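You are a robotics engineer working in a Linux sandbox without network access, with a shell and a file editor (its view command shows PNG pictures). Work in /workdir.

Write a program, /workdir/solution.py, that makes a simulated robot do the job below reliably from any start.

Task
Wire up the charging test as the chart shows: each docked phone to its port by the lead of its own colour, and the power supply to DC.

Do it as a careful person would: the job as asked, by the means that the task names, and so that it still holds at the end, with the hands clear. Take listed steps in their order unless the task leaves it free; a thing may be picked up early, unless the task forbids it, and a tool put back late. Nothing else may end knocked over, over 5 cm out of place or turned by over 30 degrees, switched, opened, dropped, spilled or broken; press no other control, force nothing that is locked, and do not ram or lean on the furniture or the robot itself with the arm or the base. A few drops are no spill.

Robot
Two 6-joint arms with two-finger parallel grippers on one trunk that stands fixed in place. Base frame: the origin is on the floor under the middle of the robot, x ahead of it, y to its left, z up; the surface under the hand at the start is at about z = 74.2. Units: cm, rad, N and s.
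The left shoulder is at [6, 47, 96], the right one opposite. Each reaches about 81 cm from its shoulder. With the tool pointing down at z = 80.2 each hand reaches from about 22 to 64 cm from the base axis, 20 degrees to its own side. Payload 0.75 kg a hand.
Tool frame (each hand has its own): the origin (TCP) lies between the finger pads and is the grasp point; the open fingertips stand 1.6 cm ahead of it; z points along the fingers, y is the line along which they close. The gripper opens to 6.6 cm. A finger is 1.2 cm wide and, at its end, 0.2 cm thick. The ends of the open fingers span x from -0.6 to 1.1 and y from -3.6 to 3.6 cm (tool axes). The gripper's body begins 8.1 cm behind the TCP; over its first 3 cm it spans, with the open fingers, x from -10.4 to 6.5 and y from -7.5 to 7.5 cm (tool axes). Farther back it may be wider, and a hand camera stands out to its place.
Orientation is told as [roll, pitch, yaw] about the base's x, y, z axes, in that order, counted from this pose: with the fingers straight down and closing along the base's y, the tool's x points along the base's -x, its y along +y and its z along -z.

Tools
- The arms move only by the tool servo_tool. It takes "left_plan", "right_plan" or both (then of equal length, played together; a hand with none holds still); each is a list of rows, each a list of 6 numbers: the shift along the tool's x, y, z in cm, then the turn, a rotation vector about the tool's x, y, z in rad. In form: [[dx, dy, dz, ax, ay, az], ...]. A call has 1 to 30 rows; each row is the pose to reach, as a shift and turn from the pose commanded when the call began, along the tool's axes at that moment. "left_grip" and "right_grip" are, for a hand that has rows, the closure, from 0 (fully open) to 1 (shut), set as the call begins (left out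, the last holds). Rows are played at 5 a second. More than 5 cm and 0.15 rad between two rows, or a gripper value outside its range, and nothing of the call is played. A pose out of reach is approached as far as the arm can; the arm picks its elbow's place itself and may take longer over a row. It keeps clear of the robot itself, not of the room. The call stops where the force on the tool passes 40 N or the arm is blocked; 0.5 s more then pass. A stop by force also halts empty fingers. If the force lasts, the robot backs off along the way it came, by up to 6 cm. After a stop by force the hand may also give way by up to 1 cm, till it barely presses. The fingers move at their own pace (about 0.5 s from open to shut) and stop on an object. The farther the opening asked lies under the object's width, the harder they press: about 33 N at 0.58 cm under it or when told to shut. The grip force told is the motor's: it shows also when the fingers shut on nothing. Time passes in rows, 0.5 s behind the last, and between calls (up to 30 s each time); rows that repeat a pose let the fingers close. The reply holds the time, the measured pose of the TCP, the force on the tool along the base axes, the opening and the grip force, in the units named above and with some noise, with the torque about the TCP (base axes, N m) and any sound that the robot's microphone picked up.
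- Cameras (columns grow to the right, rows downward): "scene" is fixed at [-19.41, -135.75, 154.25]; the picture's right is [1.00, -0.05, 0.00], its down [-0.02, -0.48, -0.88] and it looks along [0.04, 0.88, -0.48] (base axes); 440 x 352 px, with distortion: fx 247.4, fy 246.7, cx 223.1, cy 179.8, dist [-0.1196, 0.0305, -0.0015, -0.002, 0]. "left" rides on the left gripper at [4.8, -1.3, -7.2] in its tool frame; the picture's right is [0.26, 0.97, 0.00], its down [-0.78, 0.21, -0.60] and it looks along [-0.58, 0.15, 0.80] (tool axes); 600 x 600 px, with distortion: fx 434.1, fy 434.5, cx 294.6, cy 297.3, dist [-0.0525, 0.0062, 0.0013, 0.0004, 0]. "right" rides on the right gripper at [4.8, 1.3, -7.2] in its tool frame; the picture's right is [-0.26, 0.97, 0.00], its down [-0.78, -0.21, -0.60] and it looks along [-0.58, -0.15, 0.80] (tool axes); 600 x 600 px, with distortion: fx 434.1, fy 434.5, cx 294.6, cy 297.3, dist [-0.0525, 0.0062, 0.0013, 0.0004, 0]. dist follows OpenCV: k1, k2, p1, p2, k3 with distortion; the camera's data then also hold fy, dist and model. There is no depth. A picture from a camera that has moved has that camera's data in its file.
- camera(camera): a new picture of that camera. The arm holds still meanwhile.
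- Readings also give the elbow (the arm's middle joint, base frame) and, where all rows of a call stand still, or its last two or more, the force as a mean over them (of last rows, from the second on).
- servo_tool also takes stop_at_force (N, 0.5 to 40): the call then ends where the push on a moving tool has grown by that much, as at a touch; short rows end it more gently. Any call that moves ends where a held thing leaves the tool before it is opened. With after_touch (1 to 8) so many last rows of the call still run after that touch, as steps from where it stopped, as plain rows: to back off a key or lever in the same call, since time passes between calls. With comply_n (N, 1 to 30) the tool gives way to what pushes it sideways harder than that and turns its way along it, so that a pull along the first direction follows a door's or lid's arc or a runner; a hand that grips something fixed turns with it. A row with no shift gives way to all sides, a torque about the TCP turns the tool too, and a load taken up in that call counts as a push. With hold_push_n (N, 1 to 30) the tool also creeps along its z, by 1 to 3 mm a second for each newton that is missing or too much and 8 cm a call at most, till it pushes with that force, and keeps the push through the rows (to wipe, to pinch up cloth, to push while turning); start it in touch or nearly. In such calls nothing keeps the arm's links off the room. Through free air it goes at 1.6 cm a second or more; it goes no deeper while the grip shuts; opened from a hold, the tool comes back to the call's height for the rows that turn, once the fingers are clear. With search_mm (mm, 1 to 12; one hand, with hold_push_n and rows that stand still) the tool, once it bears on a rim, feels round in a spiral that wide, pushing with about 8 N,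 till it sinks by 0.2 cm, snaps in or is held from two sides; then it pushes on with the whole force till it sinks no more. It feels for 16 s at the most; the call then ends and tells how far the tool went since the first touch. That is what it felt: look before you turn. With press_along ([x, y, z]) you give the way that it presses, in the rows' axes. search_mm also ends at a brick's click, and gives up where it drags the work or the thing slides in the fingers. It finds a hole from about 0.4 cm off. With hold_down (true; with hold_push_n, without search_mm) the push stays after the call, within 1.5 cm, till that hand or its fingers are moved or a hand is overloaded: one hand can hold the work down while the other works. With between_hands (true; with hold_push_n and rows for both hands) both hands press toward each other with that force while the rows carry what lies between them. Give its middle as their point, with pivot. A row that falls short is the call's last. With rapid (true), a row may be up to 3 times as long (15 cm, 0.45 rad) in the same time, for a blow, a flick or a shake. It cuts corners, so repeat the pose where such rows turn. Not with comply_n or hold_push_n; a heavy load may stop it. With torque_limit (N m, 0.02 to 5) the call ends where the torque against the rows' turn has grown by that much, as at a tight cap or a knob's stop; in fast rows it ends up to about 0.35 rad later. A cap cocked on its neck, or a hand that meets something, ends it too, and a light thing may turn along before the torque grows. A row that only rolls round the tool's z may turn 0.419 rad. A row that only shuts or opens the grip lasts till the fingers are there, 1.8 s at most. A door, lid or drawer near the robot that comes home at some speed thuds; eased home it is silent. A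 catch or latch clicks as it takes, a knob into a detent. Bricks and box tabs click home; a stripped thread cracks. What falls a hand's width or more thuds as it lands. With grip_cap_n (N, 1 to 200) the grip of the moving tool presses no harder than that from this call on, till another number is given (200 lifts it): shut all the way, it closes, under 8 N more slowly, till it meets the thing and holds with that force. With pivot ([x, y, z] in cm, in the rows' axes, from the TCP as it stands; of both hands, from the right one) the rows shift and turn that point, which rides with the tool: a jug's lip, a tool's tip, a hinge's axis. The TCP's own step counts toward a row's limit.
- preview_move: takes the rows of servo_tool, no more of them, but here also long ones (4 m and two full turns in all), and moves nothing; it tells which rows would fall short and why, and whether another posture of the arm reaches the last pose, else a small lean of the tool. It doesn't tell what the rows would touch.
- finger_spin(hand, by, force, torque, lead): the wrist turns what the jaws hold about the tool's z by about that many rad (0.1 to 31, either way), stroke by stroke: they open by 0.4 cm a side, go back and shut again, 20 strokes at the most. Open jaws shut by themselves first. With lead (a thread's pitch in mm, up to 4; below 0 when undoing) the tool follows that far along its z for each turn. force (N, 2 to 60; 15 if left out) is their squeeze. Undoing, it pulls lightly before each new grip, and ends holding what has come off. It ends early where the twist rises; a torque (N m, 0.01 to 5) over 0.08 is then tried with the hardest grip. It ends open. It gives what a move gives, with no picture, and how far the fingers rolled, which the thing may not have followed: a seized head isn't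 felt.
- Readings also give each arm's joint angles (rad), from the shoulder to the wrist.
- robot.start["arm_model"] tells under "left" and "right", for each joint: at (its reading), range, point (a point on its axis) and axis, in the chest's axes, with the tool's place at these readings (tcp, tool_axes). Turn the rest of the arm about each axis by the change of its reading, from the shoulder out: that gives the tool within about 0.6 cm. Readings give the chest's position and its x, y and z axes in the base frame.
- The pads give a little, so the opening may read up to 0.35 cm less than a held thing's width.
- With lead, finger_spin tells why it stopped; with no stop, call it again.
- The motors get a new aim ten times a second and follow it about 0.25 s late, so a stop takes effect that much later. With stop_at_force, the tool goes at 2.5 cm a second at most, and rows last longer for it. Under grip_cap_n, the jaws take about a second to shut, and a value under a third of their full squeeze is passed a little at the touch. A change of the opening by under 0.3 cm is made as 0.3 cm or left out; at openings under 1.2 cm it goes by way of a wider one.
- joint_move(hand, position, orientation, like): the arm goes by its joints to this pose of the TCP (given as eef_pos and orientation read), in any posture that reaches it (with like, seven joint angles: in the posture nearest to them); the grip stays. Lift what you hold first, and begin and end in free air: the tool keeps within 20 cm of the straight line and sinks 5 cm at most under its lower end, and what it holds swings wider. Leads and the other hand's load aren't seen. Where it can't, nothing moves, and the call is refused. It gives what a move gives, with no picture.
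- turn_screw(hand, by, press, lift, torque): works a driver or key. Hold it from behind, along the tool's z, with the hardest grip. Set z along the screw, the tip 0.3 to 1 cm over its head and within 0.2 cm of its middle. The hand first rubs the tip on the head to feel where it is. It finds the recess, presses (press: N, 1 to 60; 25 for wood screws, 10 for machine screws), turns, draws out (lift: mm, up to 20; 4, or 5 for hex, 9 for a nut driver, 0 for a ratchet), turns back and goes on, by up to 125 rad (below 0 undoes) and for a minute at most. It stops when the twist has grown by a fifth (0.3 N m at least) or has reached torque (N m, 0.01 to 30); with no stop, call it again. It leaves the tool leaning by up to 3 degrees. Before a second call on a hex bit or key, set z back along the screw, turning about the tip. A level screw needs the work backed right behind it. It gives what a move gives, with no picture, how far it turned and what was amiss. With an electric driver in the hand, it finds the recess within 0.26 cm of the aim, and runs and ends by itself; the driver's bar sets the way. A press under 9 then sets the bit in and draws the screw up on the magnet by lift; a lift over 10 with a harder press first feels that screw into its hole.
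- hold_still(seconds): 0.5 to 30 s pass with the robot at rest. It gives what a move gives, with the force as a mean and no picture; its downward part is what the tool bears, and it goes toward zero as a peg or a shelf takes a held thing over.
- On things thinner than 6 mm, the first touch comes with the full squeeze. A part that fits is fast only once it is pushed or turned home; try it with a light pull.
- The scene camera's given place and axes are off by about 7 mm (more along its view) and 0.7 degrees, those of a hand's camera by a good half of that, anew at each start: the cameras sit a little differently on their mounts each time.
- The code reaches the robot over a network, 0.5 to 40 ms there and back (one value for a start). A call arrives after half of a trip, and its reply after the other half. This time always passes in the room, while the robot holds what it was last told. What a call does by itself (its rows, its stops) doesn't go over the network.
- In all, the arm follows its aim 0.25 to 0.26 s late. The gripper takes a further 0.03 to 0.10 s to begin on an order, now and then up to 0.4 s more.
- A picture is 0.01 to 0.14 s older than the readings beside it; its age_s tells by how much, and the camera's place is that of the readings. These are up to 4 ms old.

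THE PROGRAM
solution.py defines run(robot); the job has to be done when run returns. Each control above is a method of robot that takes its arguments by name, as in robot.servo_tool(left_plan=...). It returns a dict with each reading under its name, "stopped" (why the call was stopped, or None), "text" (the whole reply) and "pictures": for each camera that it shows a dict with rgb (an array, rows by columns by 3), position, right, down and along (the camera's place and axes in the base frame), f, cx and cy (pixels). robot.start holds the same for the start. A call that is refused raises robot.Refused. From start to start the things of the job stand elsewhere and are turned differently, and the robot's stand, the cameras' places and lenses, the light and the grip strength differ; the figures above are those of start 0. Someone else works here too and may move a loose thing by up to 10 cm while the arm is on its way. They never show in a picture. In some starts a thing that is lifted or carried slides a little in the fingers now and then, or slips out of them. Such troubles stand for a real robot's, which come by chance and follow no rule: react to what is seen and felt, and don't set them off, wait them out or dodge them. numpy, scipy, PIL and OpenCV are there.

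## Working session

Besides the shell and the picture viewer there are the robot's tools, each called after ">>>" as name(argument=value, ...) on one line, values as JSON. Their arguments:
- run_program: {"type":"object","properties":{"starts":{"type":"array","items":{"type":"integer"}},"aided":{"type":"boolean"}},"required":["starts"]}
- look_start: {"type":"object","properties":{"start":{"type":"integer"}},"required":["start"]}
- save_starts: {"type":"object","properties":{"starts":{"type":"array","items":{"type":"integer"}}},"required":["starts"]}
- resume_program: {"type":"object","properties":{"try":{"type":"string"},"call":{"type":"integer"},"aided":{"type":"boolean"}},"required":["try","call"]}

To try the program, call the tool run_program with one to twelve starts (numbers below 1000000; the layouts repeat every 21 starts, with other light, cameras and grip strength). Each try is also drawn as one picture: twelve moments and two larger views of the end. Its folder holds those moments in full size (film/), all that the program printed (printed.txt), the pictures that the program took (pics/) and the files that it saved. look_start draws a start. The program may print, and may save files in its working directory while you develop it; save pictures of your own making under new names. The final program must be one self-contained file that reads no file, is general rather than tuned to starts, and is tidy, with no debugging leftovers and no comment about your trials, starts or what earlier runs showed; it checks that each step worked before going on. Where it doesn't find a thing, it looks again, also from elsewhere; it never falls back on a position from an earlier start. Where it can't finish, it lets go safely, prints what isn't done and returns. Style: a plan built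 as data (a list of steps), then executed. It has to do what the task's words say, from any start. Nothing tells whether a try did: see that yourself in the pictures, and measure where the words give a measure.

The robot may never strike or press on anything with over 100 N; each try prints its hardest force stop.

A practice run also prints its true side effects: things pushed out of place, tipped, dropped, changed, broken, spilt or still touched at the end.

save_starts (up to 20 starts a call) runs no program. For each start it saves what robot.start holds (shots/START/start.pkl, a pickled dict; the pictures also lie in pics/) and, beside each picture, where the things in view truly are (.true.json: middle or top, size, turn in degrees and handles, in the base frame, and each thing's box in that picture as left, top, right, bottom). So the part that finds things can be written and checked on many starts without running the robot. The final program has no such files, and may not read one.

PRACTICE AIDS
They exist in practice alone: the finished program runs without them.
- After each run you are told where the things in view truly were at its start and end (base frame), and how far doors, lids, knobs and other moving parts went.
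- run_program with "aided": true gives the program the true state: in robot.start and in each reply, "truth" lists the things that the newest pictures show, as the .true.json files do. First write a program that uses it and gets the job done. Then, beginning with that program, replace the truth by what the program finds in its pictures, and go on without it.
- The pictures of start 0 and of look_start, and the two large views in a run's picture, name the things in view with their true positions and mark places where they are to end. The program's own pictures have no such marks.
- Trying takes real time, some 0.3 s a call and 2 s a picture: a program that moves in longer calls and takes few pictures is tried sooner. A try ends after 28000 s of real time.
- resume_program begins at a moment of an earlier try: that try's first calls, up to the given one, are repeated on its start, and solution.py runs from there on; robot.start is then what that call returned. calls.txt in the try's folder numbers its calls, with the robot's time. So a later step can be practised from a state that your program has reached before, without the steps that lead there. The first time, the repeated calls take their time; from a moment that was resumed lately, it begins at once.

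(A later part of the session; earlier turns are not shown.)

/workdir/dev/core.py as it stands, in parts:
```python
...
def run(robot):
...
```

>>> run_program(starts=[210,211,212,213,214,215,216,217,218,219,220,221])

```text
start 210: the program ran to its end; ended at 635 s after 485 calls; force stops 0; side effects: none; picture: runs/054_start210/film.png
truly, at the start (base frame, cm): red lead middle [38.0, -4.5, 74.4]; red wide plug middle [47.2, -12.2, 74.6], turned -108.0 degrees; green lead middle [35.2, 26.4, 74.4]; green wide plug middle [45.4, 20.0, 74.6], turned -100.0 degrees; yellow lead middle [31.2, 4.6, 74.3]; yellow slim plug middle [43.2, 5.4, 74.6], turned -109.0 degrees; yellow wide plug middle [40.0, -3.4, 74.7], turned -107.0 degrees; blue lead middle [28.0, -13.7, 74.3]; blue slim plug middle [38.3, -7.6, 74.6], turned -83.0 degrees; blue wide plug middle [39.5, -16.7, 74.6], turned -82.0 degrees; black lead middle [35.1, -27.1, 74.4]; black round plug middle [46.5, -30.9, 74.7], turned -131.0 degrees; black round plug middle [40.7, -37.7, 74.7], turned -131.0 degrees; docked phone middle [57.6, -30.8, 77.6], turned -97.0 degrees; docked phone middle [58.7, -21.9, 77.6], turned -97.0 degrees; docked phone middle [62.3, 6.9, 77.6], turned -97.0 degrees
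truly, at the end (base frame, cm): red lead middle [44.0, 7.3, 75.6]; red slim plug middle [55.4, 16.9, 77.6], turned -96.0 degrees; red wide plug middle [53.0, -3.0, 77.4], turned -98.0 degrees; green lead middle [42.8, 0.8, 76.0]; green slim plug middle [54.3, 8.0, 77.6], turned -98.0 degrees; green wide plug middle [52.1, -9.9, 77.4], turned -98.0 degrees; yellow lead middle [42.8, -7.6, 76.2]; yellow wide plug middle [53.4, 0.4, 77.4], turned 83.0 degrees; blue lead middle [44.9, -15.3, 76.6]; blue wide plug middle [52.5, -6.6, 77.4], turned -95.0 degrees; black lead middle [41.1, -25.4, 75.7]; black round plug middle [48.4, -39.8, 77.4], turned -97.0 degrees; short parts rest middle [49.6, 43.7, 74.8], turned -97.0 degrees; phone battery middle [52.8, 40.7, 75.7], turned -97.0 degrees; freshly glued phone middle [40.8, -67.5, 76.1], turned -97.0 degrees; docked phone middle [57.6, -30.8, 77.6], turned -97.0 degrees

start 211: the program ran to its end; ended at 537 s after 435 calls; force stops 0; side effects: none; picture: runs/054_start211/film.png
truly, at the start (base frame, cm): red lead middle [34.9, 4.8, 74.6]; red slim plug middle [46.0, 9.0, 74.6], turned -92.0 degrees; red wide plug middle [45.9, 0.0, 74.7], turned -92.0 degrees; green lead middle [29.1, 25.4, 74.0]; green slim plug middle [40.5, 28.7, 74.6], turned -96.0 degrees; green wide plug middle [39.6, 19.7, 74.7], turned -96.0 degrees; yellow lead middle [37.1, 17.2, 74.4]; yellow slim plug middle [47.7, 22.6, 74.6], turned -85.0 degrees; yellow wide plug middle [48.5, 13.7, 74.6], turned -85.0 degrees; blue lead middle [35.1, -2.5, 74.4]; blue slim plug middle [46.6, -5.1, 74.6], turned -125.0 degrees; blue wide plug middle [41.5, -12.6, 74.6], turned -125.0 degrees; black lead middle [26.8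, -19.1, 74.4]; black round plug middle [38.7, -20.8, 74.7], turned -120.0 degrees; black round plug middle [34.2, -28.6, 74.7], turned -120.0 degrees; docked phone middle [62.5, 17.3, 77.6], turned -97.0 degrees
truly, at the end (base frame, cm): red lead middle [44.2, 17.4, 75.7]; red wide plug middle [53.1, 7.4, 77.4], turned -97.0 degrees; green lead middle [43.0, 10.8, 75.8]; green slim plug middle [54.5, 18.3, 77.6], turned -97.0 degrees; green wide plug middle [52.2, 0.5, 77.4], turned -99.0 degrees; yellow lead middle [45.6, 3.4, 76.5]; yellow slim plug middle [50.7, -10.4, 77.6], turned -101.0 degrees; yellow wide plug middle [53.6, 10.9, 77.4], turned -96.0 degrees; blue lead middle [44.3, -6.8, 76.1]; blue wide plug middle [52.7, 3.9, 77.4], turned -95.0 degrees; black lead middle [41.1, -14.8, 76.0]; black round plug middle [51.8, -3.1, 77.4], turned -95.0 degrees; freshly glued phone middle [40.7, -57.0, 76.1], turned -97.0 degrees; short parts rest middle [50.1, 54.2, 74.8], turned -97.0 degrees; phone battery middle [53.2, 51.2, 75.7], turned -97.0 degrees; lilac back glass middle [50.6, -58.3, 75.7], turned -97.0 degrees

start 212: the program ran to its end; ended at 602 s after 473 calls; force stops 0; side effects: none; picture: runs/054_start212/film.png
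truly, at the start (base frame, cm): red lead middle [37.0, 9.4, 74.5]; red slim plug middle [48.8, 10.7, 74.6], turned -106.0 degrees; red wide plug middle [46.5, 2.1, 74.6], turned -106.0 degrees; green lead middle [26.2, 27.8, 74.1]; green slim plug middle [31.5, 38.5, 74.6], turned -49.0 degrees; green wide plug middle [37.5, 31.8, 74.6], turned -49.0 degrees; yellow lead middle [32.7, 17.5, 74.5]; yellow slim plug middle [40.5, 26.7, 74.6], turned -63.0 degrees; yellow wide plug middle [44.5, 18.6, 74.7], turned -61.0 degrees; blue lead middle [34.2, 1.3, 74.5]; blue slim plug middle [45.2, 6.0, 74.6], turned -89.0 degrees; blue wide plug middle [45.4, -3.0, 74.6], turned -90.0 degrees; black lead middle [39.2, -19.3, 74.4]; black round plug middle [50.6, -15.4, 74.7], turned -93.0 degrees; black round plug middle [50.1, -24.4, 74.7], turned -93.0 degrees; docked phone middle [59.8, 24.8, 77.6], turned -82.0 degrees
truly, at the end (base frame, cm): red lead middle [44.7, 18.3, 76.9]; red wide plug middle [53.5, 12.7, 77.4], turned -80.0 degrees; green lead middle [47.4, 10.6, 77.2]; green slim plug middle [51.8, 23.6, 77.6], turned -81.0 degrees; green wide plug middle [54.5, 5.9, 77.4], turned -83.0 degrees; yellow lead middle [45.7, 3.6, 76.1]; yellow slim plug middle [56.1, -5.0, 77.6], turned 98.0 degrees; yellow wide plug middle [53.0, 16.2, 77.4], turned -82.0 degrees; blue lead middle [49.3, -2.4, 76.4]; blue wide plug middle [53.9, 9.2, 77.4], turned -77.0 degrees; black lead middle [47.9, -11.7, 76.3]; black round plug middle [55.0, 2.4, 77.4], turned -81.0 degrees; short parts rest middle [37.7, 56.9, 74.8], turned -82.0 degrees; docked phone middle [58.4, 33.8, 77.6], turned -82.0 degrees; freshly glued phone middle [59.1, -52.6, 76.1], turned -82.0 degrees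; docked phone middle [59.8, 24.8, 77.6], turned -81.0 degrees

start 213: the program ran to its end; ended at 593 s after 482 calls; force stops 0; side effects: none; picture: runs/054_start213/film.png
truly, at the start (base frame, cm): red lead middle [34.6, -18.7, 74.5]; red slim plug middle [42.3, -9.5, 74.6], turned -60.0 degrees; red wide plug middle [46.3, -17.5, 74.6], turned -64.0 degrees; green lead middle [37.3, 19.8, 74.4]; green slim plug middle [49.2, 20.7, 74.6], turned -108.0 degrees; green wide plug middle [46.5, 12.1, 74.6], turned -108.0 degrees; yellow lead middle [29.8, -0.1, 74.1]; yellow slim plug middle [41.1, -3.8, 74.6], turned -130.0 degrees; yellow wide plug middle [35.4, -10.6, 74.6], turned -130.0 degrees; blue lead middle [27.6, -25.5, 74.2]; blue slim plug middle [37.8, -19.3, 74.6], turned -84.0 degrees; blue wide plug middle [39.2, -28.2, 74.6], turned -81.0 degrees; black lead middle [34.3, -38.0, 74.4]; black round plug middle [46.2, -39.3, 74.7], turned -118.0 degrees; black round plug middle [42.0, -47.2, 74.7], turned -118.0 degrees; docked phone middle [59.3, -28.5, 77.6], turned -97.0 degrees
truly, at the end (base frame, cm): red lead middle [44.9, -0.9, 75.6]; red slim plug middle [55.7, 10.1, 77.6], turned -95.0 degrees; green lead middle [43.3, -5.8, 75.7]; green slim plug middle [54.6, 1.3, 77.6], turned -97.0 degrees; yellow lead middle [43.9, -15.1, 76.9]; yellow slim plug middle [51.3, -27.5, 77.6], turned -97.0 degrees; blue lead middle [47.9, -20.9, 76.7]; blue slim plug middle [50.3, -36.4, 77.6], turned -99.0 degrees; black lead middle [41.7, -32.2, 75.8]; black round plug middle [49.0, -46.4, 77.3], turned -97.0 degrees; short parts rest middle [49.8, 37.1, 74.8], turned -97.0 degrees; phone battery middle [53.0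, 34.1, 75.7], turned -97.0 degrees; docked phone middle [58.3, -37.4, 77.6], turned -97.0 degrees; docked phone middle [59.3, -28.5, 77.6], turned -97.0 degrees; stripped phone frame middle [57.9, 58.8, 76.6], turned -97.0 degrees; freshly glued phone middle [41.8, -74.3, 76.1], turned -97.0 degrees

start 214: the program ran to its end; ended at 630 s after 522 calls; force stops 0; side effects: none; picture: runs/054_start214/film.png
truly, at the start (base frame, cm): red lead middle [31.8, 11.9, 74.5]; red slim plug middle [43.7, 10.2, 74.6], turned -121.0 degrees; red wide plug middle [39.1, 2.5, 74.6], turned -121.0 degrees; green lead middle [39.0, 36.6, 74.4]; green slim plug middle [50.4, 40.1, 74.6], turned -95.0 degrees; green wide plug middle [49.7, 31.1, 74.6], turned -95.0 degrees; yellow lead middle [32.2, 19.0, 74.5]; yellow slim plug middle [42.1, 25.9, 74.6], turned -79.0 degrees; yellow wide plug middle [43.9, 17.1, 74.7], turned -78.0 degrees; blue lead middle [30.4, -3.3, 74.4]; blue slim plug middle [42.2, -3.2, 74.6], turned -112.0 degrees; blue wide plug middle [39.0, -11.6, 74.6], turned -112.0 degrees; black lead middle [26.1, -19.9, 74.4]; black round plug middle [37.9, -17.8, 74.7], turned -102.0 degrees; black round plug middle [36.0, -26.6, 74.7], turned -102.0 degrees; docked phone middle [53.8, -11.7, 77.6], turned -104.0 degrees
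truly, at the end (base frame, cm): red lead middle [43.4, 21.3, 76.4]; red wide plug middle [50.3, 7.7, 77.4], turned -105.0 degrees; green lead middle [42.9, 9.4, 76.7]; green slim plug middle [52.9, 18.4, 77.6], turned -103.0 degrees; green wide plug middle [48.7, 0.9, 77.4], turned -105.0 degrees; yellow lead middle [42.5, 3.5, 76.4]; yellow slim plug middle [46.0, -9.7, 77.6], turned 74.0 degrees; yellow wide plug middle [51.0, 11.1, 77.4], turned 77.0 degrees; blue lead middle [40.1, -5.7, 76.1]; blue wide plug middle [49.5, 4.2, 77.4], turned -101.0 degrees; black lead middle [35.8, -13.0, 75.7]; black round plug middle [47.6, -2.5, 77.4], turned -102.0 degrees; black round plug middle [41.3, -28.2, 77.4], turned -104.0 degrees; freshly glued phone middle [30.7, -54.9, 76.1], turned -104.0 degrees; lilac back glass middle [40.4, -57.3, 75.7], turned -104.0 degrees; ribbed wooden rest middle [40.4, -57.3, 74.9], turned -104.0 degrees

start 215: the program ran to its end; ended at 615 s after 489 calls; force stops 0; side effects: none; picture: runs/054_start215/film.png
truly, at the start (base frame, cm): red lead middle [34.2, -0.1, 74.5]; red slim plug middle [44.4, 5.9, 74.6], turned -80.0 degrees; green lead middle [45.2, 27.9, 74.4]; green slim plug middle [56.6, 24.3, 74.6], turned -129.0 degrees; green wide plug middle [50.9, 17.4, 74.6], turned -130.0 degrees; yellow lead middle [36.6, 6.4, 74.4]; yellow slim plug middle [47.9, 10.2, 74.6], turned -93.0 degrees; yellow wide plug middle [47.4, 1.2, 74.6], turned -94.0 degrees; blue lead middle [32.9, -22.1, 74.4]; blue slim plug middle [44.5, -19.6, 74.6], turned -100.0 degrees; blue wide plug middle [43.0, -28.4, 74.6], turned -100.0 degrees; docked phone middle [54.9, -33.4, 77.6], turned -99.0 degrees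; docked phone middle [56.4, -24.5, 77.6], turned -99.0 degrees; docked phone middle [61.2, 4.1, 77.6], turned -99.0 degrees; docked phone middle [62.6, 13.0, 77.6], turned -99.0 degrees; phone battery middle [53.0, 38.3, 75.7], turned -99.0 degrees
truly, at the end (base frame, cm): red lead middle [42.9, 5.9, 75.6]; red slim plug middle [54.7, 14.3, 77.6], turned -98.0 degrees; green lead middle [41.5, -0.9, 75.9]; green slim plug middle [53.2, 5.5, 77.6], turned -100.0 degrees; yellow lead middle [41.0, -9.6, 76.3]; blue lead middle [42.0, -19.5, 76.1]; blue slim plug middle [47.0, -32.0, 77.6], turned -101.0 degrees; black lead middle [38.6, -27.3, 76.0]; black round plug middle [45.3, -41.9, 77.4], turned -99.0 degrees; short parts rest middle [50.0, 41.4, 74.8], turned -99.0 degrees; docked phone middle [55.0, -33.4, 77.6], turned -99.0 degrees; freshly glued phone middle [36.7, -69.4, 76.1], turned -99.0 degrees; docked phone middle [56.4, -24.5, 77.6], turned -99.0 degrees; lilac back glass middle [46.6, -71.0, 75.7], turned -99.0 degrees; ribbed wooden rest middle [46.6, -71.0, 74.9], turned -99.0 degrees; stripped phone frame middle [59.1, 62.7, 76.6], turned -99.0 degrees

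start 216: the program ran to its end; ended at 636 s after 489 calls; force stops 0; side effects: none; picture: runs/054_start216/film.png
truly, at the start (base frame, cm): red lead middle [38.5, -18.8, 74.4]; red wide plug middle [49.0, -24.5, 74.6], turned -97.0 degrees; green lead middle [29.5, 17.1, 73.8]; green slim plug middle [41.2, 15.7, 74.6], turned -119.0 degrees; green wide plug middle [37.0, 7.8, 74.6], turned -119.0 degrees; yellow lead middle [37.6, 0.3, 74.4]; yellow slim plug middle [48.1, 5.8, 74.6], turned -84.0 degrees; blue lead middle [28.7, -14.1, 74.1]; blue slim plug middle [40.6, -12.5, 74.6], turned -105.0 degrees; blue wide plug middle [38.1, -21.4, 74.7], turned -105.0 degrees; black lead middle [29.9, -43.4, 74.4]; black round plug middle [39.2, -35.8, 74.7], turned -73.0 degrees; black round plug middle [41.9, -44.3, 74.7], turned -73.0 degrees; docked phone middle [59.8, -35.1, 77.6], turned -95.0 degrees; docked phone middle [63.3, 2.7, 77.6], turned -95.0 degrees; docked phone middle [60.7, -26.2, 77.6], turned -95.0 degrees
truly, at the end (base frame, cm): red lead middle [45.1, 2.1, 75.6]; red slim plug middle [56.1, 12.4, 77.6], turned -95.0 degrees; green lead middle [44.1, -4.3, 75.7]; green slim plug middle [55.3, 3.5, 77.6], turned -95.0 degrees; yellow lead middle [48.3, -12.2, 76.6]; blue lead middle [44.9, -22.3, 77.2]; blue slim plug middle [51.8, -34.4, 77.6], turned -96.0 degrees; black lead middle [43.3, -29.7, 75.6]; black round plug middle [50.8, -44.4, 77.4], turned -95.0 degrees; short parts rest middle [49.4, 39.1, 74.8], turned -95.0 degrees; docked phone middle [59.9, -35.1, 77.6], turned -95.0 degrees; stripped phone frame middle [56.9, 61.0, 76.6], turned -95.0 degrees; docked phone middle [60.7, -26.1, 77.6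], turned -95.0 degrees; freshly glued phone middle [44.3, -72.4, 76.1], turned -95.0 degrees

start 217: the program ran to its end; ended at 623 s after 495 calls; force stops 0; side effects: none; picture: runs/054_start217/film.png
truly, at the start (base frame, cm): red lead middle [28.5, 8.8, 74.5]; red slim plug middle [37.0, 17.9, 74.6], turned -63.0 degrees; red wide plug middle [40.4, 8.4, 74.6], turned -70.0 degrees; green lead middle [24.5, 29.1, 74.4]; green slim plug middle [34.7, 35.2, 74.6], turned -81.0 degrees; green wide plug middle [36.2, 26.4, 74.6], turned -81.0 degrees; yellow lead middle [30.8, 24.7, 74.4]; yellow slim plug middle [40.0, 32.3, 74.6], turned -73.0 degrees; yellow wide plug middle [42.8, 23.7, 74.6], turned -73.0 degrees; blue lead middle [33.3, 10.0, 74.5]; blue slim plug middle [44.8, 12.6, 74.6], turned -100.0 degrees; blue wide plug middle [43.4, 3.6, 74.6], turned -98.0 degrees; black lead middle [33.0, -5.1, 74.4]; black round plug middle [45.0, -4.5, 74.7], turned -109.0 degrees; black round plug middle [42.0, -13.0, 74.7], turned -109.0 degrees; docked phone middle [56.1, -4.4, 77.6], turned -90.0 degrees
truly, at the end (base frame, cm): red lead middle [43.9, 17.7, 77.4]; red wide plug middle [48.2, 13.6, 77.4], turned -90.0 degrees; green lead middle [37.7, 16.0, 75.8]; green slim plug middle [48.3, 24.7, 77.6], turned -91.0 degrees; green wide plug middle [48.2, 6.7, 77.4], turned -93.0 degrees; yellow lead middle [39.1, 8.3, 76.4]; yellow slim plug middle [48.0, -4.3, 77.6], turned -91.0 degrees; yellow wide plug middle [48.3, 17.2, 77.4], turned 90.0 degrees; blue lead middle [38.6, -0.7, 75.8]; blue wide plug middle [48.2, 10.1, 77.3], turned 90.0 degrees; black lead middle [38.8, -9.9, 76.3]; black round plug middle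 [48.0, 3.1, 77.4], turned -88.0 degrees; freshly glued phone middle [43.7, -51.8, 76.1], turned -90.0 degrees; phone battery middle [42.9, 57.1, 75.7], turned -90.0 degrees; short parts rest middle [39.5, 59.7, 74.8], turned -90.0 degrees; end stop middle [43.2, -62.3, 75.0], turned -90.0 degrees

start 218: the program ran to its end; ended at 615 s after 494 calls; force stops 0; side effects: none; picture: runs/054_start218/film.png
truly, at the start (base frame, cm): red lead middle [32.9, -4.1, 74.4]; red slim plug middle [44.5, -1.3, 74.6], turned -98.0 degrees; red wide plug middle [43.3, -10.2, 74.6], turned -98.0 degrees; green lead middle [30.0, 24.1, 74.4]; green slim plug middle [41.6, 27.0, 74.6], turned -98.0 degrees; green wide plug middle [40.4, 18.1, 74.6], turned -98.0 degrees; yellow lead middle [26.7, 2.0, 74.4]; yellow slim plug middle [38.6, 1.7, 74.6], turned -114.0 degrees; yellow wide plug middle [35.1, -6.6, 74.6], turned -113.0 degrees; blue wide plug middle [42.4, -24.1, 74.6], turned -80.0 degrees; docked phone middle [57.3, -31.2, 77.6], turned -93.0 degrees; docked phone middle [57.7, -22.2, 77.6], turned -93.0 degrees; docked phone middle [59.0, 6.8, 77.6], turned -93.0 degrees; docked phone middle [59.4, 15.8, 77.6], turned -93.0 degrees; speaker cover middle [38.8, 38.3, 75.6], turned -93.0 degrees; phone battery middle [46.8, 39.8, 75.7], turned -93.0 degrees
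truly, at the end (base frame, cm): red lead middle [40.7, 6.6, 75.7]; red slim plug middle [51.4, 16.2, 77.6], turned -93.0 degrees; red wide plug middle [50.5, -3.8, 77.4], turned -94.0 degrees; green lead middle [40.1, -1.0, 75.8]; green slim plug middle [51.0, 7.2, 77.6], turned -93.0 degrees; green wide plug middle [50.2, -10.8, 77.4], turned -93.0 degrees; yellow lead middle [40.6, -12.1, 76.1]; yellow wide plug middle [50.7, -0.3, 77.4], turned -92.0 degrees; blue lead middle [43.1, -20.1, 76.3]; blue wide plug middle [50.3, -7.4, 77.4], turned -89.0 degrees; black lead middle [40.3, -26.7, 76.5]; black round plug middle [48.8, -40.8, 77.4], turned -91.0 degrees; short parts rest middle [43.5, 42.5, 74.8], turned -93.0 degrees; docked phone middle [57.3, -31.2, 77.6], turned -93.0 degrees; freshly glued phone middle [43.5, -69.1, 76.1], turned -93.0 degrees; docked phone middle [57.8, -22.2, 77.6], turned -92.0 degrees

start 219: the program ran to its end; ended at 636 s after 510 calls; force stops 0; side effects: none; picture: runs/054_start219/film.png
truly, at the start (base frame, cm): red lead middle [34.6, 7.5, 74.5]; red slim plug middle [46.7, 10.7, 74.6], turned -106.0 degrees; red wide plug middle [44.4, 2.0, 74.6], turned -106.0 degrees; green lead middle [24.1, 26.7, 74.0]; green slim plug middle [35.2, 30.8, 74.6], turned -92.0 degrees; green wide plug middle [35.0, 21.8, 74.6], turned -92.0 degrees; yellow lead middle [26.8, 7.2, 74.3]; yellow slim plug middle [36.7, 13.8, 74.6], turned -79.0 degrees; yellow wide plug middle [38.6, 5.0, 74.6], turned -79.0 degrees; blue lead middle [33.0, -7.7, 74.4]; blue slim plug middle [44.5, -4.4, 74.6], turned -96.0 degrees; blue wide plug middle [43.6, -13.4, 74.6], turned -96.0 degrees; black lead middle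 [34.8, -19.6, 74.4]; black round plug middle [46.7, -17.9, 74.7], turned -104.0 degrees; black round plug middle [44.5, -26.6, 74.7], turned -104.0 degrees; docked phone middle [58.1, 20.8, 77.6], turned -89.0 degrees
truly, at the end (base frame, cm): red lead middle [39.9, 18.7, 75.7]; red wide plug middle [50.1, 9.8, 77.4], turned -90.0 degrees; green lead middle [39.5, 11.8, 75.9]; green slim plug middle [49.9, 20.8, 77.6], turned -89.0 degrees; green wide plug middle [50.2, 2.8, 77.4], turned -92.0 degrees; yellow lead middle [42.8, 3.9, 76.5]; yellow slim plug middle [50.2, -8.2, 77.6], turned -92.0 degrees; yellow wide plug middle [50.1, 13.2, 77.4], turned -88.0 degrees; blue lead middle [43.4, -5.7, 76.2]; blue wide plug middle [50.1, 6.2, 77.4], turned -87.0 degrees; black lead middle [41.3, -13.9, 76.1]; black round plug middle [50.2, -0.8, 77.4], turned -88.0 degrees; phone battery middle [44.2, 53.1, 75.7], turned -89.0 degrees; short parts rest middle [40.7, 55.7, 74.8], turned -89.0 degrees; freshly glued phone middle [46.6, -55.8, 76.1], turned -89.0 degrees; docked phone middle [58.0, 29.8, 77.6], turned -89.0 degrees

start 220: the program ran to its end; ended at 562 s after 455 calls; force stops 0; side effects: none; picture: runs/054_start220/film.png
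truly, at the start (base frame, cm): red lead middle [36.2, 1.0, 74.8]; red slim plug middle [48.1, 2.1, 74.6], turned -107.0 degrees; red wide plug middle [45.5, -6.5, 74.6], turned -107.0 degrees; green lead middle [39.9, 22.5, 74.4]; green slim plug middle [50.5, 19.7, 74.6], turned -117.0 degrees; green wide plug middle [46.5, 11.7, 74.6], turned -117.0 degrees; yellow lead middle [30.8, 6.8, 74.4]; yellow slim plug middle [40.1, 14.2, 74.6], turned -74.0 degrees; yellow wide plug middle [42.7, 5.6, 74.6], turned -74.0 degrees; blue lead middle [27.1, -10.1, 74.3]; blue slim plug middle [38.9, -11.7, 74.6], turned -120.0 degrees; blue wide plug middle [34.4, -19.6, 74.6], turned -120.0 degrees; black lead middle [24.4, -26.0, 74.3]; black round plug middle [36.4, -26.9, 74.7], turned -116.0 degrees; black round plug middle [32.4, -35.0, 74.7], turned -116.0 degrees; docked phone middle [57.4, -20.0, 77.6], turned -98.0 degrees
truly, at the end (base frame, cm): red lead middle [43.3, 9.8, 76.0]; red slim plug middle [55.0, 18.7, 77.6], turned -97.0 degrees; red wide plug middle [52.1, -1.0, 77.4], turned -98.0 degrees; green lead middle [42.5, 4.1, 75.7]; green slim plug middle [53.7, 9.8, 77.6], turned -98.0 degrees; green wide plug middle [51.1, -7.9, 77.4], turned -101.0 degrees; yellow lead middle [41.4, -5.9, 76.0]; yellow wide plug middle [52.7, 2.4, 77.4], turned 82.0 degrees; blue lead middle [40.9, -14.7, 77.0]; blue wide plug middle [51.6, -4.6, 77.4], turned -96.0 degrees; black lead middle [39.7, -23.2, 75.8]; black round plug middle [46.6, -37.6, 77.4], turned -98.0 degrees; short parts rest middle [49.9, 45.8, 74.8], turned -98.0 degrees; phone battery middle [53.0, 42.7, 75.7], turned -98.0 degrees; freshly glued phone middle [38.5, -65.2, 76.1], turned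 -98.0 degrees; docked phone middle [56.1, -29.0, 77.6], turned -98.0 degrees

start 221: the program ran to its end; ended at 709 s after 571 calls; force stops 0; side effects: none; picture: runs/054_start221/film.png
truly, at the start (base frame, cm): red lead middle [31.3, 12.2, 74.4]; red slim plug middle [43.1, 11.7, 74.6], turned -114.0 degrees; red wide plug middle [39.5, 3.5, 74.6], turned -114.0 degrees; green lead middle [24.3, 30.2, 73.9]; green slim plug middle [35.0, 35.3, 74.6], turned -87.0 degrees; green wide plug middle [35.6, 26.3, 74.7], turned -87.0 degrees; yellow lead middle [32.4, 27.6, 74.4]; yellow slim plug middle [44.2, 26.4, 74.6], turned -118.0 degrees; yellow wide plug middle [40.0, 18.4, 74.6], turned -118.0 degrees; blue lead middle [28.9, -0.9, 74.4]; blue slim plug middle [40.7, -1.1, 74.6], turned -113.0 degrees; blue wide plug middle [37.3, -9.4, 74.6], turned -113.0 degrees; black lead middle [26.3, -20.8, 74.4]; black round plug middle [36.7, -14.8, 74.7], turned -82.0 degrees; black round plug middle [37.9, -23.8, 74.7], turned -82.0 degrees; docked phone middle [59.2, 20.7, 77.6], turned -95.0 degrees
truly, at the end (base frame, cm): red lead middle [42.4, 17.4, 76.3]; red wide plug middle [50.3, 10.4, 77.4], turned -95.0 degrees; green lead middle [40.8, 9.9, 75.8]; green slim plug middle [51.1, 21.3, 77.6], turned -92.0 degrees; green wide plug middle [49.7, 3.3, 77.4], turned -90.0 degrees; yellow lead middle [41.5, 7.1, 76.6]; yellow wide plug middle [50.6, 13.9, 77.4], turned 85.0 degrees; blue lead middle [42.2, -4.9, 76.3]; blue wide plug middle [50.0, 6.9, 77.4], turned -92.0 degrees; black lead middle [39.4, -12.2, 75.9]; black round plug middle [49.4, -0.1, 77.4], turned -93.0 degrees; freshly glued phone middle [40.9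, -54.5, 76.1], turned -95.0 degrees; short parts rest middle [45.0, 57.0, 74.8], turned -95.0 degrees; lilac back glass middle [50.9, -55.4, 75.7], turned -95.0 degrees; end stop middle [39.5, -65.0, 75.0], turned -95.0 degrees; ribbed wooden rest middle [50.9, -55.4, 74.9], turned -95.0 degrees
yellow wide plug into port 1: the fingers did not close on it
```

```bash
cd /workdir/dev; cat endv.py; for d in ../runs/054_*; do echo "$d: $(cat $d/printed.txt | tr '\n' '|')"; done; grep -il "pop\|thud" ../runs/054_*/calls.txt; tail -25 ../runs/054_start210/calls.txt | cut -c1-150; ls ../runs/054_start210/film
```

```text
"""endv.py RUNGLOB n size: montage of the last n pictures of each run (upright)."""
import sys,glob,cv2,numpy as np
n=int(sys.argv[2]); size=int(sys.argv[3]); rows=[]
for d in sorted(glob.glob('/workdir/runs/'+sys.argv[1])):
    fs=sorted(glob.glob(d+'/pics/*.png'),key=lambda f:int(f.split('/')[-1].split('_')[0]))[-n:]
    ims=[cv2.resize(cv2.imread(f)[::-1,::-1][300:600],(size,size//2),interpolation=cv2.INTER_AREA) for f in fs]
    row=np.hstack(ims); cv2.putText(row,d.split('/')[-1],(4,14),0,.5,(255,255,255),1); rows.append(row)
cv2.imwrite('/workdir/dev/z.png',np.vstack(rows))
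../runs/054_start210: 
../runs/054_start211: 
../runs/054_start212: 
../runs/054_start213: 
../runs/054_start214: 
../runs/054_start215: 
../runs/054_start216: 
../runs/054_start217: 
../runs/054_start218: 
../runs/054_start219: 
../runs/054_start220: 
../runs/054_start221: yellow wide plug into port 1: the fingers did not close on it|
461 597.4 s servo_tool
462 598.1 s servo_tool
463 598.8 s servo_tool
464 599.7 s servo_tool
465 600.7 s servo_tool
466 601.6 s servo_tool
467 603.1 s servo_tool
468 604.7 s servo_tool
469 606.2 s servo_tool
470 607.3 s servo_tool
471 608.9 s servo_tool
472 611.0 s servo_tool
473 612.5 s servo_tool
474 612.6 s camera
475 615.7 s servo_tool
476 619.0 s servo_tool
477 619.0 s camera
478 621.0 s servo_tool
479 621.0 s camera
480 625.5 s servo_tool
481 628.8 s servo_tool
482 628.9 s camera
483 631.0 s servo_tool
484 631.0 s camera
485 634.6 s servo_tool
00_0s.png
01_27s.png
02_64s.png
03_88s.png
04_114s.png
05_149s.png
06_211s.png
07_264s.png
08_326s.png
09_405s.png
10_557s.png
11_635s.png
```

```bash
cd /workdir/dev; python3 endv.py '054_start21[0-5]' 5 380; cp z.png z1.png; python3 - <<'EOF'
import subprocess,cv2,numpy as np
subprocess.run("python3 endv.py '054_start21[6-9]' 5 380",shell=True); a=cv2.imread('z.png')
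subprocess.run("python3 endv.py '054_start22*' 5 380",shell=True); b=cv2.imread('z.png')
cv2.imwrite('z2.png',np.vstack([a,b]))
EOF
```

```text
(no output)
```

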